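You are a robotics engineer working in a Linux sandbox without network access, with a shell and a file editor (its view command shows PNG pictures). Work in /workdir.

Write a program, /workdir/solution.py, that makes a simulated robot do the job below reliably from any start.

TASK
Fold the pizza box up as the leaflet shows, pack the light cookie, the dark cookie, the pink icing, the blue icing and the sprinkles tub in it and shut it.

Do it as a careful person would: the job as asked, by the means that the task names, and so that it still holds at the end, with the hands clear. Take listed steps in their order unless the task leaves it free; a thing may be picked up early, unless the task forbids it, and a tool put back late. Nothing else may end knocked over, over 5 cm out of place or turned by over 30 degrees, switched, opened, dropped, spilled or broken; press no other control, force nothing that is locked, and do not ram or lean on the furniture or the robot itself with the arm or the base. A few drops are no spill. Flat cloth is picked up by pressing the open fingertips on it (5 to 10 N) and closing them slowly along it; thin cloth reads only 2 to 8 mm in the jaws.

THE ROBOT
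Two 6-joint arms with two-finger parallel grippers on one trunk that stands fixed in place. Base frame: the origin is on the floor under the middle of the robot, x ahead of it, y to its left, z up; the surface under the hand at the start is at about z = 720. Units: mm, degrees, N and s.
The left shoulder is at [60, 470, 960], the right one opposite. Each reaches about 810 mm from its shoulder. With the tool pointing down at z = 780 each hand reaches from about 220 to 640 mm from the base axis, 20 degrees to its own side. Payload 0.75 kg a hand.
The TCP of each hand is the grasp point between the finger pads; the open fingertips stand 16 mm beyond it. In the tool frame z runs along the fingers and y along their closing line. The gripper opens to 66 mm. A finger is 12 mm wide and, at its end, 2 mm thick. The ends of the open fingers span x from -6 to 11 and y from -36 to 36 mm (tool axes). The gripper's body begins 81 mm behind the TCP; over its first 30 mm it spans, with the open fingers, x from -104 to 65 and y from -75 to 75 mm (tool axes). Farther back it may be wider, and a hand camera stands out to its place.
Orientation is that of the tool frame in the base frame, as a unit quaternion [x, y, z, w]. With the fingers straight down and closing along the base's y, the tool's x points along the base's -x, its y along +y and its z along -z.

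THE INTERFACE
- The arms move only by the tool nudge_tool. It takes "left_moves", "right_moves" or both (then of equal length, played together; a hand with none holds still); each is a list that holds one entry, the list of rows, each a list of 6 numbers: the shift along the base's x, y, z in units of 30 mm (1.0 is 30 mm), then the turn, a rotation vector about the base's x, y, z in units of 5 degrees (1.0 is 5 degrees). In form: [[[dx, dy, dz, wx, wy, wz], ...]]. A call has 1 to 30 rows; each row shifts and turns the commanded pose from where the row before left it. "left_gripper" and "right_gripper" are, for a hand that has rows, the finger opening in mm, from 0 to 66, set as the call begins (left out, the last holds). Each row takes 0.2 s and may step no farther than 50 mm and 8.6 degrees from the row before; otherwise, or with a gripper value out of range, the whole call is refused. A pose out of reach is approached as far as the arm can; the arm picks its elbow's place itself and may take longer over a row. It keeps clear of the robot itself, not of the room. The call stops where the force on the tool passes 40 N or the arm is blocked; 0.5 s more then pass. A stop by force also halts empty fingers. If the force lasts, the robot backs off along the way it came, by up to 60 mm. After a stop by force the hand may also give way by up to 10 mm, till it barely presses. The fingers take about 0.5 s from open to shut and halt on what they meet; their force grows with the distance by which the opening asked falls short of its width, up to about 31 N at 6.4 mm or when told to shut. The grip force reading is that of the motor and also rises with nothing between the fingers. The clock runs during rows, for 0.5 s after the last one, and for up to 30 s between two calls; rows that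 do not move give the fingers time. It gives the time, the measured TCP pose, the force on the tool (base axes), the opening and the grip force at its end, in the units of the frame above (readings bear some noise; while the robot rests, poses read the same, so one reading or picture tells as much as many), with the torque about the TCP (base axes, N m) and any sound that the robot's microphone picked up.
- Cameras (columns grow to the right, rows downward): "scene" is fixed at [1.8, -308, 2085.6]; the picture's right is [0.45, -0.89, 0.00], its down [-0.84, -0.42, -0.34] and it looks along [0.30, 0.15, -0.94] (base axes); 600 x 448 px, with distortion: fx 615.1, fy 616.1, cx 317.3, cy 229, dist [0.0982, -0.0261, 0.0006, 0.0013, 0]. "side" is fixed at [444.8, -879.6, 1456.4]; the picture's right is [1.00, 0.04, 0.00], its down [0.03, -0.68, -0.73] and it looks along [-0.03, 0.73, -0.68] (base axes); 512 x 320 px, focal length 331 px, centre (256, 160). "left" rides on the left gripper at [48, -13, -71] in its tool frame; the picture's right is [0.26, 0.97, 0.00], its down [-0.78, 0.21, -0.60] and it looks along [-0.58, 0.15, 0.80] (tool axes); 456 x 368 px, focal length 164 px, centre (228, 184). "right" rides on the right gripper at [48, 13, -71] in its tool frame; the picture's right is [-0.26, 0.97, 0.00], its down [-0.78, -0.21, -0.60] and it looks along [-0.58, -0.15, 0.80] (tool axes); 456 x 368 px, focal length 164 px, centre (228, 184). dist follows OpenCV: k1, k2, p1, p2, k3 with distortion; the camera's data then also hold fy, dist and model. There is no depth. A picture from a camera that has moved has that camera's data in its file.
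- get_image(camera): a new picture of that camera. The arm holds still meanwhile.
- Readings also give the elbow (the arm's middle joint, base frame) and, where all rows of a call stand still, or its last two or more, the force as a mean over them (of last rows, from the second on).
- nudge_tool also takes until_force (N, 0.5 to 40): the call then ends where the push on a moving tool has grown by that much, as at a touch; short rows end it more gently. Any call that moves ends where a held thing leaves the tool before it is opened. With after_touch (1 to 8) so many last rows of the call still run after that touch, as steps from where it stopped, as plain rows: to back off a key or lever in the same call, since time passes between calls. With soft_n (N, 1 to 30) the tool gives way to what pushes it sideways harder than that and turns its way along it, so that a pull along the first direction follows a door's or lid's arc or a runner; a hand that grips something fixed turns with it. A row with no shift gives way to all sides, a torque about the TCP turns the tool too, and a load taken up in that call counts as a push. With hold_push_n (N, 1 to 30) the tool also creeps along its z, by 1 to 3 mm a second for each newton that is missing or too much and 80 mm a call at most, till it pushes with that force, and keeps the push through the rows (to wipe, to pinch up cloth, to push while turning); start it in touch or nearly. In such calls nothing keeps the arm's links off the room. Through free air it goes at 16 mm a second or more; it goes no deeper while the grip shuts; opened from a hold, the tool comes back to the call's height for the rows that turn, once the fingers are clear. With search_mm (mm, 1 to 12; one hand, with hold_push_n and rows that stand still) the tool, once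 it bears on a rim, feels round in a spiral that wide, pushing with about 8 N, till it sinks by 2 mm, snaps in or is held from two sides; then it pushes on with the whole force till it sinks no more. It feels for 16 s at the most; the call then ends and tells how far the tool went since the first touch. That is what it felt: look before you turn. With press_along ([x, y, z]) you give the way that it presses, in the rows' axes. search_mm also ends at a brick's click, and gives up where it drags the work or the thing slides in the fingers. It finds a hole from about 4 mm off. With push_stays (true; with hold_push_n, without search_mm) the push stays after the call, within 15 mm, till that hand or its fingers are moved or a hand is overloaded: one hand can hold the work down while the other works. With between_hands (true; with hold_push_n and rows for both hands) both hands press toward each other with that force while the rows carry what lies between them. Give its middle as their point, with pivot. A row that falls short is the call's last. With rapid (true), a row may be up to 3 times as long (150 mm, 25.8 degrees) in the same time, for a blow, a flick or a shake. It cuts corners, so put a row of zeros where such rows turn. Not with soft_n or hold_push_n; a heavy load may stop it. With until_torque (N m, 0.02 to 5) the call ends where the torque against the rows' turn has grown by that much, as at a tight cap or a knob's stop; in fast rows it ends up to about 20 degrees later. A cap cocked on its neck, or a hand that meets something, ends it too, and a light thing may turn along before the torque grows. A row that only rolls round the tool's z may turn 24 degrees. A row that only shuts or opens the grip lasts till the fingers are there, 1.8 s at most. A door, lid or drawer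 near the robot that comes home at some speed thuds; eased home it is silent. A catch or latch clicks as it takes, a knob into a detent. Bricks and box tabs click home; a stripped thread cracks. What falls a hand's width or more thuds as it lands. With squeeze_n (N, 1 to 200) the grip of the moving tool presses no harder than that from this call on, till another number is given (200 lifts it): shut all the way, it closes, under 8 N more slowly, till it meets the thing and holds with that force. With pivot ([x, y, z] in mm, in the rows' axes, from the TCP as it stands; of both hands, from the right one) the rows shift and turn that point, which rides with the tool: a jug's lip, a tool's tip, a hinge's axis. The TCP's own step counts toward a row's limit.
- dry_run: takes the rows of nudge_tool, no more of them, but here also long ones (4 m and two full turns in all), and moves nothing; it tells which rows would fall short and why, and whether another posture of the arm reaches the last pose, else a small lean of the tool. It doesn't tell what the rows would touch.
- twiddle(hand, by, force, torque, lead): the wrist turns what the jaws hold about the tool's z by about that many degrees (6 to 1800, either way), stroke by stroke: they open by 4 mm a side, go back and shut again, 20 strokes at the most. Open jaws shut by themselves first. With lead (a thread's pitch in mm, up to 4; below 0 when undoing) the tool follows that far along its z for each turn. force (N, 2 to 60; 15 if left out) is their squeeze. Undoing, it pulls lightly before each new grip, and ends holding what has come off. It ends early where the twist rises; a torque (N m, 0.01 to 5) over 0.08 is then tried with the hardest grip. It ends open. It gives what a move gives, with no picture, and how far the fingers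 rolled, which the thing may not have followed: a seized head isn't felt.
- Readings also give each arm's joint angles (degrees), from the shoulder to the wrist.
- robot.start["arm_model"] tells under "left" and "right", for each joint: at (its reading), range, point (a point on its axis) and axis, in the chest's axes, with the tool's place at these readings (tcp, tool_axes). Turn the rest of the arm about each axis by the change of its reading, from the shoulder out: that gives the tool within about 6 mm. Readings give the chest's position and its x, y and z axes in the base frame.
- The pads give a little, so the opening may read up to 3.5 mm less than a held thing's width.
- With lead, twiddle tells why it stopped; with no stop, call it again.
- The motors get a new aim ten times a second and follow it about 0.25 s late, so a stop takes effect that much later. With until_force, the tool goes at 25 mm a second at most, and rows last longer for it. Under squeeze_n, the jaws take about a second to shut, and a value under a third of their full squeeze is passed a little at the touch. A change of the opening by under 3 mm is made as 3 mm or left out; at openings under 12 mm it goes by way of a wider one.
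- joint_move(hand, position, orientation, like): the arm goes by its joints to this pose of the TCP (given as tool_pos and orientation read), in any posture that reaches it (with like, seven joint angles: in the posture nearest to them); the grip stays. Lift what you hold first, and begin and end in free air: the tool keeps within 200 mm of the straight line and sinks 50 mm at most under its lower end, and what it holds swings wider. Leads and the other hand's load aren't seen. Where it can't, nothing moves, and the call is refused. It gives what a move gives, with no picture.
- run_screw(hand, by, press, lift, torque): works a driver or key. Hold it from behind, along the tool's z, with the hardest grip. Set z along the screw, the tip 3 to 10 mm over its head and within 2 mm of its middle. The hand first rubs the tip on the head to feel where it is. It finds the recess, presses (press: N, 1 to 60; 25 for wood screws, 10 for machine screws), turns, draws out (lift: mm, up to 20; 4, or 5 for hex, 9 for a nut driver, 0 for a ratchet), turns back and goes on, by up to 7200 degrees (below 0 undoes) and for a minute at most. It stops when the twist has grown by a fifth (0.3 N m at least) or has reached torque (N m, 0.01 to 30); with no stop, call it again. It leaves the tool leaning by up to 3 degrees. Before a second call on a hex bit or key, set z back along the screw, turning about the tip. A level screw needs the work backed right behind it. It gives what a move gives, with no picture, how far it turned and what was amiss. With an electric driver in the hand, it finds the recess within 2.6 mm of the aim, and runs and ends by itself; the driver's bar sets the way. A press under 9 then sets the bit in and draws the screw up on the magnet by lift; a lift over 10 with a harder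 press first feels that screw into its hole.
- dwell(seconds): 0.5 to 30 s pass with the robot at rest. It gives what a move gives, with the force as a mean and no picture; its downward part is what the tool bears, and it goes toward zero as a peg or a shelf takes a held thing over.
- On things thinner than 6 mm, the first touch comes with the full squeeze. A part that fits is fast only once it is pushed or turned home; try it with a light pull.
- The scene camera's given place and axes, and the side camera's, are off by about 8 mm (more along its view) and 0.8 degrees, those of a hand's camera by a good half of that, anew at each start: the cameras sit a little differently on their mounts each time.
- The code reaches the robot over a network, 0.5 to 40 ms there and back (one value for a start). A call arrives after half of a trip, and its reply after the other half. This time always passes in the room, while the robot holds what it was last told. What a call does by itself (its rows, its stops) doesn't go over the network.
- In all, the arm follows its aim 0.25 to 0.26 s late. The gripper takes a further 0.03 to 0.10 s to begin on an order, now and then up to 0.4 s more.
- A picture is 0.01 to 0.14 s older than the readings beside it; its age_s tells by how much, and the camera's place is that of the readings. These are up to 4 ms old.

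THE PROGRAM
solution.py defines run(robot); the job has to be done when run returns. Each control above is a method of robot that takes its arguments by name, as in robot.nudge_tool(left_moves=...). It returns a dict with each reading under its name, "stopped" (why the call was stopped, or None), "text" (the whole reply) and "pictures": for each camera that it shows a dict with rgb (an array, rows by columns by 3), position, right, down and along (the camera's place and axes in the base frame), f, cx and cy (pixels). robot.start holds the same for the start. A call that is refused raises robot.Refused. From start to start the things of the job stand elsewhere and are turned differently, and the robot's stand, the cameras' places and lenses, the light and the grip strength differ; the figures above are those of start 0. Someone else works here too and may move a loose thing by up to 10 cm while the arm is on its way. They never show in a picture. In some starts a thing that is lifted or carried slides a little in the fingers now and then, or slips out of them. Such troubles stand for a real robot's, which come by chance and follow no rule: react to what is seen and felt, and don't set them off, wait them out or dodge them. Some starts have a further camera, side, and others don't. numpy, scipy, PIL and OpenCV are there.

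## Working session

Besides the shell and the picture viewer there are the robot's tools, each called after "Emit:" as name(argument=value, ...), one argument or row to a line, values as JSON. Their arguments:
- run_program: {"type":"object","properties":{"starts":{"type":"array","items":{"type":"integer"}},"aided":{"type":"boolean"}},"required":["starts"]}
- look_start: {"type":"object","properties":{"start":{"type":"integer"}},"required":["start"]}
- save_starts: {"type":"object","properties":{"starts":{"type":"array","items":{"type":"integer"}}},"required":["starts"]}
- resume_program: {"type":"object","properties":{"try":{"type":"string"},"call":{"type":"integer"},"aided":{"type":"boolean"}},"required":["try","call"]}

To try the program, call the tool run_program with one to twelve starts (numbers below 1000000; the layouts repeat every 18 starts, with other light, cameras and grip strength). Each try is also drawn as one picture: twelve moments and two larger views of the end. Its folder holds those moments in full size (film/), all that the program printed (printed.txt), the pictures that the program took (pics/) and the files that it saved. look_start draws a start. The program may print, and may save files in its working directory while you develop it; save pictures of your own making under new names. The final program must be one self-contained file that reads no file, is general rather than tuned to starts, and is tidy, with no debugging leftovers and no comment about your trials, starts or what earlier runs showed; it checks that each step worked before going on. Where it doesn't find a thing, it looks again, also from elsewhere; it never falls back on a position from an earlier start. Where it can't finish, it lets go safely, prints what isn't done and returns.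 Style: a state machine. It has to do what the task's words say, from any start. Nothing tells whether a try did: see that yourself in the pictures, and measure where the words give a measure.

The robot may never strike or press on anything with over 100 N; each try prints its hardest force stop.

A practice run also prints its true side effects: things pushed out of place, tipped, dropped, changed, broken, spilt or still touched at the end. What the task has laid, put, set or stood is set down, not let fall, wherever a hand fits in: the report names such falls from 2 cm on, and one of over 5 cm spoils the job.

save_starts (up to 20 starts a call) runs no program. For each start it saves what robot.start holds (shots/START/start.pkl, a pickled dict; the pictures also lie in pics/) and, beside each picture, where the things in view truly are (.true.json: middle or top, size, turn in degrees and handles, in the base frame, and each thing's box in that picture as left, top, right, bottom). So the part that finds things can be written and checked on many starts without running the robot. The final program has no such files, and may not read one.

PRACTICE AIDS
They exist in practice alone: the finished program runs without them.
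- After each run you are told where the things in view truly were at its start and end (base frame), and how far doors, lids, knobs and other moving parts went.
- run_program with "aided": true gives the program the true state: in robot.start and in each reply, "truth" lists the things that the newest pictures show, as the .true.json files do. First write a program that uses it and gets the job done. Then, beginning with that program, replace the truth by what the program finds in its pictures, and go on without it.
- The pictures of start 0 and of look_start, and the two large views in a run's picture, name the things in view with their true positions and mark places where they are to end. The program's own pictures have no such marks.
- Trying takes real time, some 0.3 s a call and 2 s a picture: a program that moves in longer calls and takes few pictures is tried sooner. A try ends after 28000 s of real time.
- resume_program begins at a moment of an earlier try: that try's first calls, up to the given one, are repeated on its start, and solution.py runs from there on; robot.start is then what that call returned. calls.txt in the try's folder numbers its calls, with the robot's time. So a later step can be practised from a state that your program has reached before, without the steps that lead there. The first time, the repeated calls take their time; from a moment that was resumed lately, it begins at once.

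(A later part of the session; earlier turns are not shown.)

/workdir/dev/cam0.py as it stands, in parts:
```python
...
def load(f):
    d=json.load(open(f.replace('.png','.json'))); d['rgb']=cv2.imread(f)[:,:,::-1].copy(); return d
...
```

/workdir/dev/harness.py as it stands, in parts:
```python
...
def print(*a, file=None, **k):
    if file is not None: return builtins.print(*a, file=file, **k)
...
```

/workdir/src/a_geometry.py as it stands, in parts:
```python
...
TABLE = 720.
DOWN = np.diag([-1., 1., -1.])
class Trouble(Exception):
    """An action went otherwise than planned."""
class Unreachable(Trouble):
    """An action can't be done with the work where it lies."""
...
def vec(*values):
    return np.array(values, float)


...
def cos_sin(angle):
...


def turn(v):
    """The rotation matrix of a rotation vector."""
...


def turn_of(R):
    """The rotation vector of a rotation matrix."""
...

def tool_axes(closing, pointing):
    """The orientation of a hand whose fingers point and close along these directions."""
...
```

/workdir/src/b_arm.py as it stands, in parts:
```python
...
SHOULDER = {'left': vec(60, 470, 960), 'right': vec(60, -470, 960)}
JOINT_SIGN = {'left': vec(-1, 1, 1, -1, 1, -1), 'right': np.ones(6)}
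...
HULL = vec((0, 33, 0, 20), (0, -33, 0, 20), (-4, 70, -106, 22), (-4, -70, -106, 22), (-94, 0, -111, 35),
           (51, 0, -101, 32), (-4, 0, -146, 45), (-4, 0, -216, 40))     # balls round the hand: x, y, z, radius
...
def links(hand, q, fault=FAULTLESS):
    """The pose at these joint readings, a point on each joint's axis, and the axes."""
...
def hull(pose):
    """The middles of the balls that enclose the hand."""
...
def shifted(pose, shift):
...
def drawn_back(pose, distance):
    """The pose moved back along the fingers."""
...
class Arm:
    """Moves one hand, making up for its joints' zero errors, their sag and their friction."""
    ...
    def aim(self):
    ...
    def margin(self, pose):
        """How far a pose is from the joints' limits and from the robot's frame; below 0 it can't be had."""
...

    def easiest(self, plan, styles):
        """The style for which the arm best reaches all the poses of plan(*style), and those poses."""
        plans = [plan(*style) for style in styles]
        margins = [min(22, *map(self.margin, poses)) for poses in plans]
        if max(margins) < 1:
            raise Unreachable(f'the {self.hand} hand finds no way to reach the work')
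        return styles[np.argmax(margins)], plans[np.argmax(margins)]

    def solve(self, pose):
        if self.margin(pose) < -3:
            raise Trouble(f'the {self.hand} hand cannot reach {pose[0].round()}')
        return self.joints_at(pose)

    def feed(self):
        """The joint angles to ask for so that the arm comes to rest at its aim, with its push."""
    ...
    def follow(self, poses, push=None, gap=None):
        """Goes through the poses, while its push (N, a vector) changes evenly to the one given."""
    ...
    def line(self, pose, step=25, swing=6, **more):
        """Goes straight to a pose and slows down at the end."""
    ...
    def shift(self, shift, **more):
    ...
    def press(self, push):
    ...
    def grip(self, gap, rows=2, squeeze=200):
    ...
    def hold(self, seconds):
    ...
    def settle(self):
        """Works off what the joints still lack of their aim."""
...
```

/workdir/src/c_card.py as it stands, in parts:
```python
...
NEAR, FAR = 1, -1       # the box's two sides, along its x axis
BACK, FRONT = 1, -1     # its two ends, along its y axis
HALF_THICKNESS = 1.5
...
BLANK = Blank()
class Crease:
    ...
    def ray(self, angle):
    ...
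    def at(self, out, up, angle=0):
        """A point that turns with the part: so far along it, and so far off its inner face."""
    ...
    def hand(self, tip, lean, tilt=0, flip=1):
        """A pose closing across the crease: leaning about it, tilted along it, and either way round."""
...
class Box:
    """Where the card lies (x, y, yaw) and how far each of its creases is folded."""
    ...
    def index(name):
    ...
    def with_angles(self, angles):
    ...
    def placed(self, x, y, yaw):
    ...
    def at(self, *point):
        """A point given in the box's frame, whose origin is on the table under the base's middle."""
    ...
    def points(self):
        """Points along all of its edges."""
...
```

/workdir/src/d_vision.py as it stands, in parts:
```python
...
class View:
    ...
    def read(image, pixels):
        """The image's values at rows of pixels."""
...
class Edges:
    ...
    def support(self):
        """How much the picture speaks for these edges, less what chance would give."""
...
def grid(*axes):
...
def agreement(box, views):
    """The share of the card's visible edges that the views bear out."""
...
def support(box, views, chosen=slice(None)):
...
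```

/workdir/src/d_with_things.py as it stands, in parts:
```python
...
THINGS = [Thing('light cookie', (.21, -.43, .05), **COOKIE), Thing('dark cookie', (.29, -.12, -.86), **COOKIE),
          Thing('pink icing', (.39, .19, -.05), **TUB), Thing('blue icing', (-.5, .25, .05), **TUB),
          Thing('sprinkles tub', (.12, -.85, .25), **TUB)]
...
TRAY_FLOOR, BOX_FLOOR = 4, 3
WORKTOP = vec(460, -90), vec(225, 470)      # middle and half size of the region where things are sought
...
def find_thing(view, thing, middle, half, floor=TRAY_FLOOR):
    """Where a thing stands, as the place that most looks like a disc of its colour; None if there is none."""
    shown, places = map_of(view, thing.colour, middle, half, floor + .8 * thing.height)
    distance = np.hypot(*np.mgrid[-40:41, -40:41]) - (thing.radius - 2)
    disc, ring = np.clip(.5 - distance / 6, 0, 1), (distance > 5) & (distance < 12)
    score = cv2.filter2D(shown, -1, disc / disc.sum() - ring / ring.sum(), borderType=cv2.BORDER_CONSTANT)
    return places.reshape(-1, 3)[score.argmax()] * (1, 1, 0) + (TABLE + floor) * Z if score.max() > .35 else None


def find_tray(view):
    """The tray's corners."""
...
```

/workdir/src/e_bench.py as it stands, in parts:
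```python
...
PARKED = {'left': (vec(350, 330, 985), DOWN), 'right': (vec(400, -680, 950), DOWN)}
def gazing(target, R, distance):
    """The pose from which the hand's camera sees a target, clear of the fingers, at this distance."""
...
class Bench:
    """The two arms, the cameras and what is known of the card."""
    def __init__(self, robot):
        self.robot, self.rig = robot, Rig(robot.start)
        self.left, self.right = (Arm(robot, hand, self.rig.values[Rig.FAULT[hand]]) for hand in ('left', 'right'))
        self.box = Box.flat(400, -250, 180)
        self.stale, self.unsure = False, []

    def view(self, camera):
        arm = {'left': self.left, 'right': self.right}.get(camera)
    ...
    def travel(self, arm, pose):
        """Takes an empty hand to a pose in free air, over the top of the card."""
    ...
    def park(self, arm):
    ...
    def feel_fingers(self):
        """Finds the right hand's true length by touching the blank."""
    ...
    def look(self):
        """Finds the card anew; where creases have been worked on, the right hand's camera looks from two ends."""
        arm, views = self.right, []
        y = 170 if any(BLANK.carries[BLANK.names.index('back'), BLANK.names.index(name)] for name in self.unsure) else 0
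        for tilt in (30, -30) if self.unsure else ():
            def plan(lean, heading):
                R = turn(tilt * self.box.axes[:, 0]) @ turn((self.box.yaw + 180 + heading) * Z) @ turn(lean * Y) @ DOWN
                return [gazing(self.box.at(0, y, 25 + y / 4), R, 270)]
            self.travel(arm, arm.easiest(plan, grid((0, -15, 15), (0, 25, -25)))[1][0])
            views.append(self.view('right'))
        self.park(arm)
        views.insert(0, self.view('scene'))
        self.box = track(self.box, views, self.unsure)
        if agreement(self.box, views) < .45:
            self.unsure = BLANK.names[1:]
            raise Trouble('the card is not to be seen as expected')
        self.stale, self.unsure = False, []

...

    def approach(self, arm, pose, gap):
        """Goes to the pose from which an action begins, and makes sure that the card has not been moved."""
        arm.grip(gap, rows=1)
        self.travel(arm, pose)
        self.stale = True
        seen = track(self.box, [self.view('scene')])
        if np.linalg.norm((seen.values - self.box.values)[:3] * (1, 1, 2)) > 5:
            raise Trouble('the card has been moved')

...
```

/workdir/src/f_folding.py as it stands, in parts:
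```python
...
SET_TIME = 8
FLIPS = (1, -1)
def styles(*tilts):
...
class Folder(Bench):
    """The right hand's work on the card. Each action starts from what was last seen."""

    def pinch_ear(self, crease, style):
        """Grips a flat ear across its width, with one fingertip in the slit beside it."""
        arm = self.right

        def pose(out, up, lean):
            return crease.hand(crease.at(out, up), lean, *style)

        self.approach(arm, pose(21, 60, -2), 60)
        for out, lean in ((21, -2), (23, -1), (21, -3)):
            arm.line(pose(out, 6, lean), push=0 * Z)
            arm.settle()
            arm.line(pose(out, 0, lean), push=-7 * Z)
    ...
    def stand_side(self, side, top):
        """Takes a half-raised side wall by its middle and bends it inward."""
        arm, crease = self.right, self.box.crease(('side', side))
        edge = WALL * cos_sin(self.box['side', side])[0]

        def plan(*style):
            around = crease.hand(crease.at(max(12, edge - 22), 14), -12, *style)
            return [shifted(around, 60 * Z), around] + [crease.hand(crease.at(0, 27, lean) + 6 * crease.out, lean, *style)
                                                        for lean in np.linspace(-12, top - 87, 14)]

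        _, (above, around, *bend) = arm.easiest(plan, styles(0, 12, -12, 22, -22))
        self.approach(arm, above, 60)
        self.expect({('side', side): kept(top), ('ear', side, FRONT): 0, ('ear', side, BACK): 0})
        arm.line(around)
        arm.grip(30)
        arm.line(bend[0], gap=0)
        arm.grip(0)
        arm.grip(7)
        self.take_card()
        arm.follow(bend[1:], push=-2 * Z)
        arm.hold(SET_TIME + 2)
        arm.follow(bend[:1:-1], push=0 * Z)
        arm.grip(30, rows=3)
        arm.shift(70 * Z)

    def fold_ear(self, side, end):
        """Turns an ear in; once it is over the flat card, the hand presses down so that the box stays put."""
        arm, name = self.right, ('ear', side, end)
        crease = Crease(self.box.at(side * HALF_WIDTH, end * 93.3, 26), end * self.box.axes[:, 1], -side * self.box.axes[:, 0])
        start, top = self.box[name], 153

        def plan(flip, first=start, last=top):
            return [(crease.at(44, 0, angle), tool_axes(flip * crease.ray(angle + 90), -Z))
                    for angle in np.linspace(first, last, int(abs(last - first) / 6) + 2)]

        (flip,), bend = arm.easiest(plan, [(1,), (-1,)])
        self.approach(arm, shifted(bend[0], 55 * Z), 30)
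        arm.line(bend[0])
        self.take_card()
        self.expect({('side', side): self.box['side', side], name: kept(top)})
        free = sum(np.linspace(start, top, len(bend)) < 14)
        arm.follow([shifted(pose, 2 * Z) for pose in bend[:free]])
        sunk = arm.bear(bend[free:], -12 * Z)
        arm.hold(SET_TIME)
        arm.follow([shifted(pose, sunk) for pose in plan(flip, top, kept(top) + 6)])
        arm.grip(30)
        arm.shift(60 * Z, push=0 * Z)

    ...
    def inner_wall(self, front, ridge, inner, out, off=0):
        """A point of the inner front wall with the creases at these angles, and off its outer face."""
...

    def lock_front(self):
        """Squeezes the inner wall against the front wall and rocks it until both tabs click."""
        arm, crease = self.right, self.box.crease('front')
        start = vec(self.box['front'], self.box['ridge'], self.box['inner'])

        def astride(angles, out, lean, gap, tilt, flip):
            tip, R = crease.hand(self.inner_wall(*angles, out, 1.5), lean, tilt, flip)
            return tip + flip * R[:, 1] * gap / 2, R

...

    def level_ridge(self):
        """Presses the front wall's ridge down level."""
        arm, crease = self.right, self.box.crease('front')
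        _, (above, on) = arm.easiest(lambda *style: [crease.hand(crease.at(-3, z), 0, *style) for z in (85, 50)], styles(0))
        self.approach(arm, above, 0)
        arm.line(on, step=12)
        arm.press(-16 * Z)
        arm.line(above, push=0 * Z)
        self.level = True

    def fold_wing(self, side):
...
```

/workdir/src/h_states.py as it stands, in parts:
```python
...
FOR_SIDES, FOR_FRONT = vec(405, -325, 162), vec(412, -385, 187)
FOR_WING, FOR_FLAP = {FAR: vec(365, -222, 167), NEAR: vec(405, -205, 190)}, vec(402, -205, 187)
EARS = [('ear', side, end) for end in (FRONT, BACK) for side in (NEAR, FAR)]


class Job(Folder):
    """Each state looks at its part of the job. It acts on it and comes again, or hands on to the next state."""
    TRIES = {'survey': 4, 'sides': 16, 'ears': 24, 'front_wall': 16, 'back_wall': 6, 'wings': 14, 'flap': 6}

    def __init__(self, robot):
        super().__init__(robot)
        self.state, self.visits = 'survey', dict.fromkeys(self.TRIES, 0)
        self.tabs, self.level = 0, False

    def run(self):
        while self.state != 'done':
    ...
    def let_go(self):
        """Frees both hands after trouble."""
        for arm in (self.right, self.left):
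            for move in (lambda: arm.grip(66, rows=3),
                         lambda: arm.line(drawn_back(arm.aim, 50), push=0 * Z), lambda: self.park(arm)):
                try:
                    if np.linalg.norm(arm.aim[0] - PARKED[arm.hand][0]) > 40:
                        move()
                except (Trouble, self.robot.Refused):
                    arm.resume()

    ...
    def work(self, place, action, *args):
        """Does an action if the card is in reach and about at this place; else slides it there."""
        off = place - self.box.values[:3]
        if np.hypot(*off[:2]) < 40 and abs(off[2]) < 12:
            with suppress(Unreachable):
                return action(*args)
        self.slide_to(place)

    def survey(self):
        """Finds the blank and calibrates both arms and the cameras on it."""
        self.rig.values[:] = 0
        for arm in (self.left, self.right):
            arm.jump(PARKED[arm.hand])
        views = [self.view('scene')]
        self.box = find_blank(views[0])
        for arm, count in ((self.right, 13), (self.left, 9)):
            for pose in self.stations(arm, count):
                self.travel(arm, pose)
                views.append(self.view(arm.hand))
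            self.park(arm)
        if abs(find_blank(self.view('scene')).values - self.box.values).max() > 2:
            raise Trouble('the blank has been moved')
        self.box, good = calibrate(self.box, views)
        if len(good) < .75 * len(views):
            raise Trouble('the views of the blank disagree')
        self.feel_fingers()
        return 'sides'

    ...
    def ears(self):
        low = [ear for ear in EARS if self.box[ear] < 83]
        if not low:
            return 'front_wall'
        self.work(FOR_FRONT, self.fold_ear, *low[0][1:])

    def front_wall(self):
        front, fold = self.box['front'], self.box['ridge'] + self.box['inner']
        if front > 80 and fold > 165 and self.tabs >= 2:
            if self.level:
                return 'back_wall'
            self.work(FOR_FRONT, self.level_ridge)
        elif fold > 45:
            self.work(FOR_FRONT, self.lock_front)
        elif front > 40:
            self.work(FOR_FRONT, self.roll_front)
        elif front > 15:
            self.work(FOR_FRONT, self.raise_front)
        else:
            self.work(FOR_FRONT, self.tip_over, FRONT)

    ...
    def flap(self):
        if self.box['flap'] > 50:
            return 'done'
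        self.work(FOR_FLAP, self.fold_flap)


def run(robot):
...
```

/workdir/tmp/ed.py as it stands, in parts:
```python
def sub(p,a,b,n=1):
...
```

```bash
cd /workdir; cat > src/g_packing.py <<'E'


# ---------------------------------------------------------------------------------------- packing

GRIP_HEIGHT = 5         # of the fingertips over the floor on which a thing stands


class Packer(Folder):
    """Finds the five things and sets them in the box, with whichever hand reaches."""

    def __init__(self, robot):
        super().__init__(robot)
        self.places, self.taken_at = {}, {}

    def in_box(self, point, inset):
        return abs((point - self.box.middle) @ self.box.axes)[:2].max() < 80 - inset

    def in_tray(self, point):
        """How far inside the tray's rim a point is."""
        return cv2.pointPolygonTest(self.tray, tuple(point[:2]), True)

    def on_floor(self, point):
        """The point of the box's floor, the tray or the table that is under this one."""
        return vec(*point[:2], TABLE + (BOX_FLOOR if self.in_box(point, -10) else TRAY_FLOOR * (self.in_tray(point) > 0)))

    def find_things(self):
        """Finds the things in a view of the scene; for what that doesn't show, the hands' cameras look too."""
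        view = self.view('scene')
        self.tray = find_tray(view)
        self.places = {thing: find_thing(view, thing, *WORKTOP) for thing in THINGS}
        for arm, target in ((self.left, vec(*self.tray.mean(0), TABLE)), (self.right, self.box.middle),
                            (self.left, vec(300, 100, TABLE)), (self.right, vec(330, -330, TABLE))):
            missing = [thing for thing in THINGS if self.places[thing] is None]
            if not missing:
                break
            with suppress(Unreachable):
                self.travel(arm, arm.easiest(
                    lambda heading, lean: [gazing(target, turn(heading * Z) @ turn(lean * Y) @ DOWN, 300)],
                    grid((0, 40, -40), (0, -20)))[1][0])
                view = self.view(arm.hand)
                self.places.update({thing: find_thing(view, thing, *WORKTOP) for thing in missing})
                self.park(arm)
        for thing, place in self.places.items():
            if place is None:
                raise Trouble(f'the {thing.name} is not to be seen')
            self.places[thing] = self.on_floor(place)

    def gap_around(self, thing, point):
        """How much room the thing would have at this point from the other things."""
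        return min(np.linalg.norm((point - place)[:2]) - other.radius - thing.radius
                   for other, place in self.places.items() if other != thing)

    def packed(self, thing):
        return self.in_box(self.places[thing], thing.radius - 2) and self.gap_around(thing, self.places[thing]) > -8

    def free_slots(self, thing):
        """The thing's free slots in the box; if things lie in all of them, the roomiest place."""
        slots = [self.box.at(*slot, BOX_FLOOR) for slot in thing.slots]
        places = [self.box.at(*xy, BOX_FLOOR) for xy in grid(*[np.linspace(-1, 1, 21) * (72 - thing.radius)] * 2)]
        return ([slot for slot in slots if self.gap_around(thing, slot) > 5]
                or [max(places, key=lambda place: self.gap_around(thing, place))])

    def free_spots(self, thing):
        """Free places on the tray and the table, those first that lie best for both hands."""
        card = self.box.points()[:, :2]
        spots = [self.on_floor(vec(*xy, 0)) for xy in grid(np.arange(280, 521, 15), np.arange(-130, 131, 15))]
        spots = [spot for spot in spots if abs(self.in_tray(spot)) > thing.radius + 16 and self.gap_around(thing, spot) > 20
                 and np.linalg.norm(card - spot[:2], axis=1).min() > thing.radius + 25 and not self.in_box(spot, -20)]
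        return sorted(spots, key=lambda spot: max(np.linalg.norm(spot - shoulder) for shoulder in SHOULDER.values()))

    def grasps(self, arm, start, goals):
        """The hand's orientation for taking a thing, the best of the goals, and the orientation for setting it down."""
        def plan(goal, tilt, heading, swing):
            taking, between, setting = (turn((self.box.yaw + 90 + heading + share * swing) * Z) @ turn(tilt * Y) @ DOWN
                                        for share in (1, .5, 0))
            return [(start + GRIP_HEIGHT * Z, taking), (start + 55 * Z, taking), ((start + goal) / 2 + 65 * Z, between),
                    (goal + 65 * Z, setting), (goal + GRIP_HEIGHT * Z, setting)]

        def clears_card(pose):
            return (np.linalg.norm(hull(pose)[2:, None] - card, axis=2).min(1) - HULL[2:, 3]).min() > -6

        card = self.box.points()
        ways = [(goal, tilt, heading + half, swing) for tilt in (0, 14, -14, 28, -28) for heading in (0, 20, -20, 40, -40)
                for half in (0, 180) for swing in (0, 30, -30, 60, -60) for goal in goals]
        (goal, *_), poses = arm.easiest(plan, ways, lambda poses: clears_card(poses[0]) and clears_card(poses[-1]), 6)
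        return poses[0][1], goal, poses[-1][1]

    def pack(self, thing):
        """Sets a thing in the box; where neither hand reaches both, one hand first brings it within the other's reach."""
        start, slots = self.places[thing], self.free_slots(thing)
        for arm in (self.left, self.right):
            with suppress(Unreachable):
                return self.transfer(arm, thing, *self.grasps(arm, start, slots))
        for spot in self.free_spots(thing)[:12:3]:
            with suppress(Unreachable):
                self.grasps(self.right, spot, slots)
                return self.transfer(self.left, thing, *self.grasps(self.left, start, [spot]))
        raise Unreachable(f'neither hand can bring the {thing.name} to the box')

    def take_thing(self, arm, thing, R):
        """Centres the open hand over a thing by its camera, feels for the floor and grips it gently."""
        place = self.places[thing]
        self.approach(arm, (place + 55 * Z, R), 66)
        for _ in range(4):
            arm.settle()
            seen = find_thing(self.view(arm.hand), thing, place[:2], (50, 50), place[2] - TABLE)
            if seen is None or np.linalg.norm(seen - place) > 20:
                raise Trouble(f'the {thing.name} has been moved')
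            place, off = seen, np.linalg.norm((seen - arm.pose[0])[:2])
            arm.line((place + (thing.height + 12) * Z, R))
            if off < 2 and arm.pose[0][2] < place[2] + 45:
                break
        arm.settle()
        arm.line((place + 8 * Z, R), step=10)
        arm.line((place - 3 * Z, R), step=4)
        floor = arm.pose[0][2] - place[2]
        if floor > 10:
            raise Trouble(f'a finger has met the {thing.name}')
        arm.line((place + (floor + GRIP_HEIGHT) * Z, R))
        arm.grip(0, rows=8, squeeze=thing.squeeze)
        if not -8 < arm.gap - 2 * thing.radius < 4:
            raise Trouble(f'the fingers missed the {thing.name}')
        return floor

    def transfer(self, arm, thing, taking, goal, setting):
        """Carries a thing to a goal, no higher than the other things and the box's walls ask, and sets it down."""
        floor = self.take_thing(arm, thing, taking)
        start, _ = self.taken_at[arm] = arm.aim
        end, card = goal + (floor + GRIP_HEIGHT) * Z, self.box.points()
        way = []
        for share in np.linspace(0, 1, int(np.linalg.norm(end - start) / 18) + 3):
            point = start + share * (end - start)
            beside = np.maximum(np.linalg.norm((card - point)[:, :2], axis=1) - thing.radius - 14, 0)
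            height = max(32, (card[:, 2] - TABLE + 8 - beside).max())
            way.append((point + height * Z, turn(share * turn_of(setting @ taking.T)) @ taking))
        try:
            arm.line(way[0], step=12)
            arm.follow(way)
            arm.settle()
            arm.line((end - 2 * Z, setting), step=10)
        except Slipped:
            del self.taken_at[arm]
            raise
        arm.grip(2 * thing.radius + 9, rows=3)
        del self.taken_at[arm]
        arm.line((goal + 75 * Z, setting), step=15)
        self.park(arm)

    def put_back(self, arm):
        """Sets what the hand still holds down where it was taken."""
        if arm in self.taken_at:
            pose = self.taken_at.pop(arm)
            arm.line((vec(*arm.aim[0][:2], TABLE + 70), arm.aim[1]))
            arm.line(shifted(pose, 60 * Z))
            arm.line(pose, step=12)


# ---------------------------------------------------------------------------------------- shutting

class Shutter(Packer):
    """The right hand swings the lid over from behind; the left holds the box and then tucks the flap in."""

    def on_lid(self, back, lid, out, off=0):
        """A point of the lid's outer face with its two creases at these angles."""
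        return self.box.with_angles({'back': back}).crease('lid').at(out, -HALF_THICKNESS - off, lid)

    def from_behind(self, pitch, roll=0):
        """The orientation of a hand that points to the box's front and so steeply down."""
        return tool_axes(-self.box.axes[:, 0], -self.box.crease('back').ray(pitch)) @ turn(roll * Z)

    def from_front(self, y, z, pitch, heading, flip):
        """The pose of shut fingers that point into the box over its front wall."""
        pointing = self.box.axes @ turn(heading * Z) @ vec(0, *cos_sin(-pitch))
        return self.box.at(0, y, z), tool_axes(flip * self.box.axes[:, 1], pointing)

    def lid_swing(self):
        """The poses in which the fingers get behind the lid and push it two thirds shut."""
        def pose(back, lid, out, off=0):
            pitch = np.interp(back + lid, (90, 180), (40, 75))
            R = self.from_behind(pitch)
            return self.on_lid(back, lid, out, off) - np.interp(back + lid - pitch, (80, 100), (5.5, -5.5)) * R[:, 0], R

        back, lid = self.box['back'], min(self.box['lid'], 60)
        return ([pose(back, lid, 225 - 2 * lid, 25 + max(lid, 0)), pose(back, lid, 160 - lid, 25)]
                + [pose(back + k * (90 - back), lid, 160 - lid, max(18 - 36 * k, 0)) for k in np.linspace(0, 1, 15)]
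                + [pose(90, angle, 160 - angle) for angle in np.linspace(lid, 62, 16)])

    def lid_hold(self, roll):
        """The poses in which the fingers slide to the lid's hinge and spread there."""
        def pose(share, gap=0):
            lid, out, pitch = vec(62, 98, 64) + share * vec(6, -30, 14)
            return (self.on_lid(90, lid, out) - (gap / 2 + 5.5 - 4.5 * share) * self.from_behind(pitch)[:, 0],
                    self.from_behind(pitch, share * roll))

        return [pose(share) for share in np.linspace(0, 1, 16)], {gap: pose(1, gap) for gap in (15, 30, 45, 60)}

    def shut_lid(self):
        left, right = self.left, self.right

        def flat(lid, roll):
            return self.on_lid(89, lid + 1, 37), self.from_behind(lid, roll)

        def left_plan(*style):
            return [self.from_front(y, z, *style) for y, z in ((-92, 95), (-92, 50), (-135, 92), (-120, 78), (-100, 66), (-83, 55))]

        _, (above, pin, clear, *tuck) = left.easiest(left_plan, grid((55, 48), (12, 25), FLIPS))
        outside, *swing = self.lid_swing()
        (roll,), _ = right.easiest(lambda roll: [outside, *swing, flat(69, roll), flat(90, roll)], [(90,), (-90,)])
        slide_back, spread = self.lid_hold(roll)
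        self.approach(left, above, 0)
        left.line(pin, step=15)
        left.press(-10 * Z)
        self.approach(right, outside, 30)
        self.expect({'back': 87, 'lid': 89, 'flap': 90}, {'back': 57, 'lid': 56, 'flap': 65})
        right.line(swing[0])
        right.follow(swing[1:])
        right.grip(0)
        right.follow(slide_back, push=-2 * Z)
        for gap, pose in spread.items():
            right.line(pose, gap=gap)
        right.line(flat(69, roll), swing=3)
        right.press(-12 * Z)
        left.shift(3 * Z, push=0 * Z)
        left.line(shifted(drawn_back(left.aim, 15), -15 * self.box.axes[:, 1]))
        left.line(clear)
        left.line(tuck[0])
        left.line(tuck[1], step=5, push=2 * self.box.axes[:, 1])
        left.line(tuck[2], step=5, push=3 * self.box.axes[:, 1])
        left.settle()
        for lid in (74, 78, 82, 85):
            right.line(flat(lid, roll), swing=2)
        left.line(drawn_back(left.aim, 70), push=0 * Z)
        right.line(flat(90, roll), swing=2)
        right.hold(SET_TIME)
        right.shift(70 * Z, push=0 * Z)
        self.park(left)

    def press_lid(self):
        """Presses the lid's front edge down flush."""
        arm = self.right

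        def plan(heading, lean):
            return [(self.box.at(0, -68, z), turn(heading * Z) @ turn(lean * Y) @ DOWN) for z in (105, 50)]

        _, (above, on) = arm.easiest(plan, grid((0, 45), (0, -15, -30)))
        self.approach(arm, above, 0)
        self.expect({'back': 88, 'lid': 93})
        arm.line(on, step=8)
        arm.press(-10 * Z)
        arm.hold(SET_TIME)
        arm.line(above, push=0 * Z)
E
cat > tmp/e1.py <<'E'
from ed import *
sub('src/d_with_things.py',"score.max() > .35","score.max() > .4")
between('src/b_arm.py',"    def easiest(","    def solve(",'''    def easiest(self, plan, styles, allowed=lambda poses: True, least=1):
        """The style for which the arm best reaches all the poses of plan(*style), and those poses."""
        best = None
        for style in styles:
            poses = plan(*style)
            if all(self.margin(pose) > least for pose in poses) and allowed(poses):
                best, least = (style, poses), min(map(self.margin, poses))
                if least > 22:
                    break
        if best is None:
            raise Unreachable(f'the {self.hand} hand finds no way to reach the work')
        return best

''')
# bench
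sub('src/e_bench.py',"        self.stale, self.unsure = False, []\n\n    def view","        self.stale, self.unsure, self.outcomes, self.tray = False, [], [], None\n\n    def view")
between('src/e_bench.py',"        y = 170 if any(","        for tilt in (30",'''        lid_work = any(BLANK.carries[BLANK.names.index('back'), BLANK.names.index(name)] for name in self.unsure)
        y = 170 if lid_work and self.box.slope < 60 else 0
''')
between('src/e_bench.py',"        self.box = track(self.box, views, self.unsure)","    def approach(",'''        guesses = [self.box.with_angles(angles) for angles in ({}, *self.outcomes)]
        self.box = max((track(guess, views, self.unsure) for guess in guesses), key=lambda box: support(box, views))
        if agreement(self.box, views) < .45:
            self.unsure = BLANK.names[1:]
            raise Trouble('the card is not to be seen as expected')
        self.stale, self.unsure, self.outcomes = False, [], []

    def expect(self, angles, *otherwise):
        """Notes which creases an action works on, where it should leave them, and how else it may turn out."""
        self.box, self.outcomes = self.box.with_angles(angles), otherwise
        self.unsure = [name for name in BLANK.names if name in angles or name in self.unsure]

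''')
# ears
sub('src/f_folding.py',"start, top = self.box[name], 153","start, top = self.box[name], 150 if end == BACK else 138")
sub('src/f_folding.py',"tool_axes(flip * crease.ray(angle + 90), -Z))\n                    for angle","\n                     tool_axes(flip * crease.ray(angle + 90), -Z - np.interp(angle, (10, 20), (0, .05)) * crease.ray(angle)))\n                    for angle")
sub('src/f_folding.py',"crease.at(44, 0, angle), \n","crease.at(44, 0, angle),\n")
sub('src/f_folding.py',"arm.follow(bend[1:], push=-2 * Z)\n        arm.hold(SET_TIME + 2)","arm.follow(bend[1:9], push=-2 * Z)\n        arm.follow(bend[9:], push=-6 * Z)\n        arm.hold(SET_TIME + 2)")
between('src/f_folding.py',"    def lock_front(","    def level_ridge(",'''    def astride(self, angles, out, lean, gap, tilt, flip):
        """The pose with one fingertip on the inner front wall and the other outside the box."""
        tip, R = self.box.crease('front').hand(self.inner_wall(*angles, out, HALF_THICKNESS), lean, tilt, flip)
        return tip + flip * R[:, 1] * gap / 2, R

    def lock_front(self):
        """Stands the front wall up by its rolled top and squeezes the inner wall down against it."""
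        arm, crease = self.right, self.box.crease('front')
        start = vec(self.box['front'], self.box['ridge'], self.box['inner'])

        def plan(*style):
            return [self.astride(start + (vec(90, 95, 15) - start) * k, 41 - 3 * k, 15 * k - 20, 64, *style)
                    for k in np.linspace(0, 1, 16)]

        style, poses = arm.easiest(plan, styles(0, 12, -12))
        self.approach(arm, shifted(poses[0], 45 * Z + 8 * crease.out), 64)
        self.expect({'front': 90, 'ridge': 81, 'inner': 98, ('ear', NEAR, FRONT): 90, ('ear', FAR, FRONT): 90},
                    {'front': 52, 'ridge': 54, 'inner': 53}, {'front': 52, 'ridge': 28, 'inner': 84})
        arm.line(poses[0])
        arm.follow(poses[1:6], push=-5 * Z)
        arm.follow(poses[6:])
        arm.clicks, held_up = 0, 0.
        for inner in (20, 29, 38, 46, 54, 62, 70, 78, 78, 78, 78):
            gap = (crease.origin - self.inner_wall(90, 92, inner, 38, HALF_THICKNESS)) @ crease.out + HALF_THICKNESS
            pose = self.astride((90, 92, inner), 38, 0, gap, *style)
            with suppress(Slipped):
                arm.line(shifted(pose, held_up * Z), push=-4 * Z, gap=gap)
            held_up = max(0, arm.pose[0][2] - pose[0][2] - 5)
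            if inner == 78 and not held_up:
                break
        self.rock_tabs()

    def seat_tabs(self):
        """Takes the front wall again when it stands with only one tab home."""
        arm, crease = self.right, self.box.crease('front')
        _, (above, around) = arm.easiest(lambda *style: [crease.hand(crease.at(-3.3, z), 0, *style) for z in (75, 13)],
                                         styles(0, 12, -12))
        self.approach(arm, above, 44)
        self.expect({'front': 90, 'ridge': 81, 'inner': 98}, {'front': 52, 'ridge': 54, 'inner': 53})
        arm.line(around)
        arm.clicks = 0
        self.rock_tabs()

    def rock_tabs(self):
        """Shuts the fingers on the doubled front wall and rocks it until both tabs have clicked."""
        arm, crease = self.right, self.box.crease('front')
        tip, R = arm.pose
        tip = tip + ((crease.origin - tip) @ crease.out - 3.3) * crease.out
        for rise in (1, 3, 5, 8):
            with suppress(Slipped):
                arm.line((tip + rise * Z, R), push=0 * Z, gap=0)
            arm.grip(0)
            if arm.gap < 11:
                break
        tip = arm.pose[0]
        for lean in (3, 6, 9, 12, 15, 6, -4, 6, 12, 18):
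            if self.tabs + arm.clicks < 2:
                arm.line((tip, turn(lean * crease.axis) @ R), swing=3, push=-5 * Z)
        self.tabs += arm.clicks
        arm.grip(40)
        arm.line((tip + 55 * Z, R), push=0 * Z)

''')
sub('src/f_folding.py','''Each action starts from what was last seen."""
''','''Each action starts from what was last seen."""

    def __init__(self, robot):
        super().__init__(robot)
        self.tabs, self.level = 0, False
''')
# states
sub('src/h_states.py',"EARS = [","FOR_PACKING, FOR_LID = vec(365, -70, 183), vec(370, -150, 183)\nEARS = [")
sub('src/h_states.py',"class Job(Folder)","class Job(Shutter)")
sub('src/h_states.py',"'wings': 14, 'flap': 6}","'wings': 14, 'flap': 6,\n             'packing': 30, 'lid': 12}")
sub('src/h_states.py',"        self.tabs, self.level = 0, False\n","")
sub('src/h_states.py',"for move in (lambda: arm.grip(66, rows=3),","for move in (lambda: self.put_back(arm), lambda: arm.grip(66, rows=3),")
sub('src/h_states.py',"        off = place - self.box.values[:3]\n","        place = place - Y * max(0, self.box.placed(*place).points()[:, 1].max() + 10 - self.tray[:, 1].min())\n        off = place - self.box.values[:3]\n")
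sub('src/h_states.py',"        self.feel_fingers()\n","        self.tray = find_tray(views[0])\n        self.feel_fingers()\n")
sub('src/h_states.py',"if self.box[ear] < 83]","if self.box[ear] < 73]")
between('src/h_states.py',"        if front > 80 and fold > 165","        elif front > 40",'''        if front > 80 and fold > 150:
            if self.tabs < 2 and self.visits['front_wall'] < 11:
                self.work(FOR_FRONT, self.seat_tabs)
            elif not self.level:
                self.work(FOR_FRONT, self.level_ridge)
            else:
                return 'back_wall'
        elif fold > 45:
            self.tabs = 0
            self.work(FOR_FRONT, self.lock_front)
''')
sub('src/h_states.py',"""            return 'done'
        self.work(FOR_FLAP, self.fold_flap)
""","""            return 'packing'
        self.work(FOR_FLAP, self.fold_flap)

    def packing(self):
        self.find_things()
        loose = [thing for thing in THINGS if not self.packed(thing)]
        if not loose:
            return 'lid'
        self.work(FOR_PACKING, self.pack, loose[0])

    def lid(self):
        tucked = self.box['back'] > 78 and self.box['lid'] > 78
        if tucked and self.pressed:
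            return 'done'
        if tucked:
            self.press_lid()
        else:
            self.work(FOR_LID, self.shut_lid)
""")
sub('src/g_packing.py','''then tucks the flap in."""
''','''then tucks the flap in."""

    def __init__(self, robot):
        super().__init__(robot)
        self.pressed = False
''')
sub('src/g_packing.py',"        arm.line(above, push=0 * Z)\n","        arm.line(above, push=0 * Z)\n        self.pressed = True\n")
E
cd tmp; python3 e1.py; cat > dry.py <<'E'
"""Kinematic dry run: no physics, the card does what is expected."""
from lib2 import *
exec(''.join(open(f).read() for f in sorted(glob.glob('/workdir/src/*.py'))))
np.set_printoptions(suppress=True,precision=0,linewidth=200)
start=pickle.load(open('/workdir/shots/13/start.pkl','rb'))
class R0: start=start; Refused=KeyError
ST=dict(m=99,low=99,calls=0,x=0); W={}
def track_(s):
    ST['m']=min(ST['m'],s.margin(s.aim)); ST['low']=min(ST['low'],(hull(s.aim)[2:,2]-HULL[2:,3]).min()-TABLE); ST['x']=max(ST['x'],(hull(s.aim)[:,0]+HULL[:,3]).max())
Arm.joints=property(lambda s:s.__dict__.get('q',np.delete(start[s.hand+'_joint angles'],2)*JOINT_SIGN[s.hand]))
Arm.gap=property(lambda s:s.__dict__.get('g',66))
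def send(s,rows,gap=None,squeeze=200):
    ST['calls']+=1; s.clicks+=1
    if gap is not None: s.g={4:52.,6:40.}.get(squeeze) or {0:2.,34:42.}.get(gap,gap)
def jump(s,pose): s.q=s.solve(pose); s.command=links(s.hand,s.feed())[0]; ST['calls']+=1; track_(s)
_rows=Arm.rows
def rows(s): track_(s); return _rows(s)
Arm.send=send; Arm.jump=jump; Arm.hold=lambda s,t:None; Arm.rows=rows
Bench.view=lambda s,c:None; agreement=lambda *a:1.; support=lambda *a:1.
find_thing=lambda v,t,m,h,floor=4:vec(*W[t.name][:2],TABLE+floor); find_tray=lambda v:W['tray']
_tr=Job.transfer
def tr(s,arm,thing,a,goal,b):
    _tr(s,arm,thing,a,goal,b); W[thing.name]=goal; ST['note']=f"{arm.hand[0].upper()}{'' if s.in_box(goal,0) else goal[:2]} t{np.degrees(np.arccos(-a[2,2])):.0f}"
Job.transfer=tr
def track(b,*a):
    return b.with_angles({'back':17}) if b['back']==20 else b
L=pickle.load(open('/workdir/tmp/layouts.pkl','rb'))
FOLDED={**{e:88 for e in EARS},('side',1):89,('side',-1):89,'front':90,'ridge':82,'inner':97,'back':18,'lid':-2,('wing',1):90,('wing',-1):90,'flap':68}
def dry(st,place=None,state='sides',angles={},loud=True):
    T=L[st]; W.update({t.name:np.array(T[t.name]['centre']) for t in THINGS}); b=T['pizza box']
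    c=np.mean([W[t.name][:2] for t in THINGS],0); yaw=T['pink icing']['yaw']; u=turn(yaw*Z)[:2,:2]; c=c+u@vec(0,8.7)
    W['tray']=np.array([c+u@vec(85*i,135*j) for i,j in((1,1),(1,-1),(-1,-1),(-1,1))],np.float32)
    J=Job(R0); J.tray=W['tray']; J.box=Box.flat(*(place or (*b['centre'][:2],b['yaw']%360))).with_angles(angles); J.state=state
    for a in (J.left,J.right): a.jump(PARKED[a.hand])
    for n in 'move_blank move_box lift_side stand_side fold_ear tip_over raise_front roll_front lock_front level_ridge fold_wing fold_flap pack shut_lid press_lid'.split():
        def g(*a,_f=getattr(J,n),_n=n):
            ST.update(m=99,low=99,x=0,note=''); out=_f(*a)
            if loud: print(f"{_n[:6]}{ST['note'] or [int(x) for x in (a[0][:2] if 'move' in _n else a)]} m{ST['m']:.0f}"+f" z{ST['low']:.0f} x{ST['x']:.0f}"*(loud>1),end='; ')
            return out
        setattr(J,n,g)
    ST['calls']=0; t0=time.time(); print(st,end=' '); J.run(); print('->',J.state,ST['calls'],round(time.time()-t0))
if __name__=='__main__':
    if len(sys.argv)==1: dry(15,loud=2)
    elif sys.argv[1]=='pack':
        for st in L: dry(st,(402,-215,187),'packing',FOLDED)
    else:
        for st in L: dry(st,loud=False)
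E
python3 dry.py; python3 dry.py pack
```

```text
15 lift_s[1] m10 z17 x492; move_b[405, -331] m26 z71 x558; stand_[1, 145] m10 z-11 x559; lift_s[-1] m6 z17 x647; stand_[-1, 145] m17 z-11 x619; move_b[412, -385] m29 z90 x596; fold_e[1, -1] m17 z95 x488; fold_e[-1, -1] m25 z92 x578; fold_e[1, 1] m16 z95 x511; fold_e[-1, 1] m27 z92 x611; tip_ov[-1] m19 z9 x469; raise_[] m13 z1 x504; roll_f[] m23 z28 x547; lock_f[] m25 z81 x531; level_[] m31 z99 x529; tip_ov[1] m21 z7 x523; move_b[365, -231] m29 z90 x596; fold_w[-1] m10 z17 x553; move_b[405, -227] m21 z90 x588; fold_w[1] m12 z42 x534; fold_f[] m12 z45 x614; move_b[365, -217] m21 z90 x588; packR t28 m16 z34 x529; packR t14 m22 z55 x529; packR t28 m12 z34 x529; packR t28 m18 z20 x529; packing: the right hand cannot reach [480. -58. 758.]
packing: the right hand cannot reach [480. -58. 758.]
packing: the right hand cannot reach [480. -58. 758.]
packing: the right hand cannot reach [480. -58. 758.]
packing: the right hand cannot reach [480. -58. 758.]
packing: the right hand cannot reach [480. -58. 758.]
packing: the right hand cannot reach [480. -58. 758.]
packing: the right hand cannot reach [480. -58. 758.]
packing: the right hand cannot reach [480. -58. 758.]
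Not done: packing, lid
-> packing 522 5
0 move_b[365, -70] m9; packing: the left hand cannot reach [333. 193. 725.]
packing: the left hand cannot reach [333. 193. 725.]
packing: the left hand cannot reach [333. 193. 725.]
packing: the left hand cannot reach [333. 193. 725.]
packing: the left hand cannot reach [333. 193. 725.]
packing: the left hand cannot reach [333. 193. 725.]
packing: the left hand cannot reach [333. 193. 725.]
packing: the left hand cannot reach [333. 193. 725.]
packing: the left hand cannot reach [333. 193. 725.]
packing: the left hand cannot reach [333. 193. 725.]
Not done: packing, lid
-> packing 87 2
1 move_b[365, -70] m9; packing: the left hand cannot reach [334. 212. 725.]
packing: the left hand cannot reach [334. 212. 725.]
packing: the left hand cannot reach [334. 212. 725.]
packing: the left hand cannot reach [334. 212. 725.]
packing: the left hand cannot reach [334. 212. 725.]
packing: the left hand cannot reach [334. 212. 725.]
packing: the left hand cannot reach [334. 212. 725.]
packing: the left hand cannot reach [334. 212. 725.]
packing: the left hand cannot reach [334. 212. 725.]
packing: the left hand cannot reach [334. 212. 725.]
Not done: packing, lid
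-> packing 87 2
2 move_b[365, -145] m20; packL t28 m9; packR t28 m17; packL[325.  20.] t14 m23; packR t28 m19; packR t28 m13; packing: the left hand cannot reach [500.  65. 725.]
packing: the left hand cannot reach [500.  65. 725.]
packing: the left hand cannot reach [500.  65. 725.]
packing: the left hand cannot reach [500.  65. 725.]
packing: the left hand cannot reach [500.  65. 725.]
packing: the left hand cannot reach [500.  65. 725.]
packing: the left hand cannot reach [500.  65. 725.]
packing: the left hand cannot reach [500.  65. 725.]
Not done: packing, lid
-> packing 144 3
3 move_b[365, -103] m14; packing: the left hand cannot reach [524.  62. 725.]
packing: the left hand cannot reach [524.  62. 725.]
packing: the left hand cannot reach [524.  62. 725.]
packing: the left hand cannot reach [524.  62. 725.]
packing: the left hand cannot reach [524.  62. 725.]
packing: the left hand cannot reach [524.  62. 725.]
packing: the left hand cannot reach [524.  62. 725.]
packing: the left hand cannot reach [524.  62. 725.]
packing: the left hand cannot reach [524.  62. 725.]
packing: the left hand cannot reach [524.  62. 725.]
Not done: packing, lid
-> packing 87 1
4 move_b[365, -109] m15; packing: the left hand cannot reach [283. 139. 725.]
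packing: the left hand cannot reach [283. 139. 725.]
packing: the left hand cannot reach [283. 139. 725.]
packing: the left hand cannot reach [283. 139. 725.]
packing: the left hand cannot reach [283. 139. 725.]
packing: the left hand cannot reach [283. 139. 725.]
packing: the left hand cannot reach [283. 139. 725.]
packing: the left hand cannot reach [283. 139. 725.]
packing: the left hand cannot reach [283. 139. 725.]
packing: the left hand cannot reach [283. 139. 725.]
Not done: packing, lid
-> packing 87 2
5 move_b[365, -152] m20; packL t28 m8; packR t28 m9; packL[280.   5.] t14 m17; packR t28 m19; packL[280.   5.] t28 m15; packR t28 m19; packL[280.   5.] t28 m6; packR t14 m17; shut_l[] m9; press_[] m26; -> done 164 2
6 move_b[365, -169] m21; move_b[365, -169] m22; move_b[365, -169] m22; move_b[365, -169] m22; move_b[365, -169] m22; move_b[365, -169] m22; move_b[365, -169] m22; move_b[365, -169] m22; move_b[365, -169] m22; move_b[365, -169] m22; move_b[365, -169] m22; move_b[365, -169] m22; move_b[365, -169] m22; move_b[365, -169] m22; move_b[365, -169] m22; move_b[365, -169] m22; move_b[365, -169] m22; move_b[365, -169] m22; move_b[365, -169] m22; move_b[365, -169] m22; move_b[365, -169] m22; move_b[365, -169] m22; move_b[365, -169] m22; move_b[365, -169] m22; move_b[365, -169] m22; move_b[365, -169] m22; move_b[365, -169] m22; move_b[365, -169] m22; move_b[365, -169] m22; move_b[365, -169] m22; Not done: packing, lid
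-> packing 242 16
7 move_b[365, -141] m19; packL t28 m10; packR t28 m17; packing: the left hand cannot reach [420.  93. 725.]
packing: the left hand cannot reach [420.  93. 725.]
packing: the left hand cannot reach [420.  93. 725.]
packing: the left hand cannot reach [420.  93. 725.]
packing: the left hand cannot reach [420.  93. 725.]
packing: the left hand cannot reach [420.  93. 725.]
packing: the left hand cannot reach [420.  93. 725.]
packing: the left hand cannot reach [420.  93. 725.]
packing: the left hand cannot reach [420.  93. 725.]
Not done: packing, lid
-> packing 109 2
8 move_b[365, -70] m9; packing: the left hand cannot reach [287. 213. 725.]
packing: the left hand cannot reach [287. 213. 725.]
packing: the left hand cannot reach [287. 213. 725.]
packing: the left hand cannot reach [287. 213. 725.]
packing: the left hand cannot reach [287. 213. 725.]
packing: the left hand cannot reach [287. 213. 725.]
packing: the left hand cannot reach [287. 213. 725.]
packing: the left hand cannot reach [287. 213. 725.]
packing: the left hand cannot reach [287. 213. 725.]
packing: the left hand cannot reach [287. 213. 725.]
Not done: packing, lid
-> packing 87 2
9 move_b[365, -91] m13; packL t28 m16; packR t28 m15; packing: the left hand cannot reach [370. 143. 725.]
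packing: the left hand cannot reach [370. 143. 725.]
packing: the left hand cannot reach [370. 143. 725.]
packing: the left hand cannot reach [370. 143. 725.]
packing: the left hand cannot reach [370. 143. 725.]
packing: the left hand cannot reach [370. 143. 725.]
packing: the left hand cannot reach [370. 143. 725.]
packing: the left hand cannot reach [370. 143. 725.]
packing: the left hand cannot reach [370. 143. 725.]
Not done: packing, lid
-> packing 109 3
10 move_b[365, -70] m9; packing: the left hand cannot reach [464.  98. 725.]
packing: the left hand cannot reach [464.  98. 725.]
packing: the left hand cannot reach [464.  98. 725.]
packing: the left hand cannot reach [464.  98. 725.]
packing: the left hand cannot reach [464.  98. 725.]
packing: the left hand cannot reach [464.  98. 725.]
packing: the left hand cannot reach [464.  98. 725.]
packing: the left hand cannot reach [464.  98. 725.]
packing: the left hand cannot reach [464.  98. 725.]
packing: the left hand cannot reach [464.  98. 725.]
Not done: packing, lid
-> packing 87 2
11 move_b[365, -141] m19; packL t28 m10; packR t28 m19; packing: the left hand cannot reach [370.  93. 725.]
packing: the left hand cannot reach [370.  93. 725.]
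packing: the left hand cannot reach [370.  93. 725.]
packing: the left hand cannot reach [370.  93. 725.]
packing: the left hand cannot reach [370.  93. 725.]
packing: the left hand cannot reach [370.  93. 725.]
packing: the left hand cannot reach [370.  93. 725.]
packing: the left hand cannot reach [370.  93. 725.]
packing: the left hand cannot reach [370.  93. 725.]
Not done: packing, lid
-> packing 108 2
12 move_b[365, -113] m16; packL t28 m14; packR t28 m9; packing: the left hand cannot reach [478. 141. 725.]
packing: the left hand cannot reach [478. 141. 725.]
packing: the left hand cannot reach [478. 141. 725.]
packing: the left hand cannot reach [478. 141. 725.]
packing: the left hand cannot reach [478. 141. 725.]
packing: the left hand cannot reach [478. 141. 725.]
packing: the left hand cannot reach [478. 141. 725.]
packing: the left hand cannot reach [478. 141. 725.]
packing: the left hand cannot reach [478. 141. 725.]
Not done: packing, lid
-> packing 107 3
13 move_b[365, -70] m9; packing: the left hand cannot reach [331. 256. 725.]
packing: the left hand cannot reach [331. 256. 725.]
packing: the left hand cannot reach [331. 256. 725.]
packing: the left hand cannot reach [331. 256. 725.]
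packing: the left hand cannot reach [331. 256. 725.]
packing: the left hand cannot reach [331. 256. 725.]
packing: the left hand cannot reach [331. 256. 725.]
packing: the left hand cannot reach [331. 256. 725.]
packing: the left hand cannot reach [331. 256. 725.]
packing: the left hand cannot reach [331. 256. 725.]
Not done: packing, lid
-> packing 87 2
14 move_b[365, -168] m21; move_b[365, -168] m22; move_b[365, -168] m22; move_b[365, -168] m22; move_b[365, -168] m22; move_b[365, -168] m22; move_b[365, -168] m22; move_b[365, -168] m22; move_b[365, -168] m22; move_b[365, -168] m22; move_b[365, -168] m22; move_b[365, -168] m22; move_b[365, -168] m22; move_b[365, -168] m22; move_b[365, -168] m22; move_b[365, -168] m22; move_b[365, -168] m22; move_b[365, -168] m22; move_b[365, -168] m22; move_b[365, -168] m22; move_b[365, -168] m22; move_b[365, -168] m22; move_b[365, -168] m22; move_b[365, -168] m22; move_b[365, -168] m22; move_b[365, -168] m22; move_b[365, -168] m22; move_b[365, -168] m22; move_b[365, -168] m22; move_b[365, -168] m22; Not done: packing, lid
-> packing 242 12
15 packR t28 m16; packR t14 m22; packR t28 m12; packR t28 m18; packR t28 m10; shut_l[] m9; press_[] m30; -> done 112 1
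16 move_b[365, -99] m14; packing: the left hand cannot reach [281. 150. 725.]
packing: the left hand cannot reach [281. 150. 725.]
packing: the left hand cannot reach [281. 150. 725.]
packing: the left hand cannot reach [281. 150. 725.]
packing: the left hand cannot reach [281. 150. 725.]
packing: the left hand cannot reach [281. 150. 725.]
packing: the left hand cannot reach [281. 150. 725.]
packing: the left hand cannot reach [281. 150. 725.]
packing: the left hand cannot reach [281. 150. 725.]
packing: the left hand cannot reach [281. 150. 725.]
Not done: packing, lid
-> packing 87 1
17 move_b[365, -70] m9; packing: the left hand cannot reach [352. 228. 725.]
packing: the left hand cannot reach [352. 228. 725.]
packing: the left hand cannot reach [352. 228. 725.]
packing: the left hand cannot reach [352. 228. 725.]
packing: the left hand cannot reach [352. 228. 725.]
packing: the left hand cannot reach [352. 228. 725.]
packing: the left hand cannot reach [352. 228. 725.]
packing: the left hand cannot reach [352. 228. 725.]
packing: the left hand cannot reach [352. 228. 725.]
packing: the left hand cannot reach [352. 228. 725.]
Not done: packing, lid
-> packing 87 2
```

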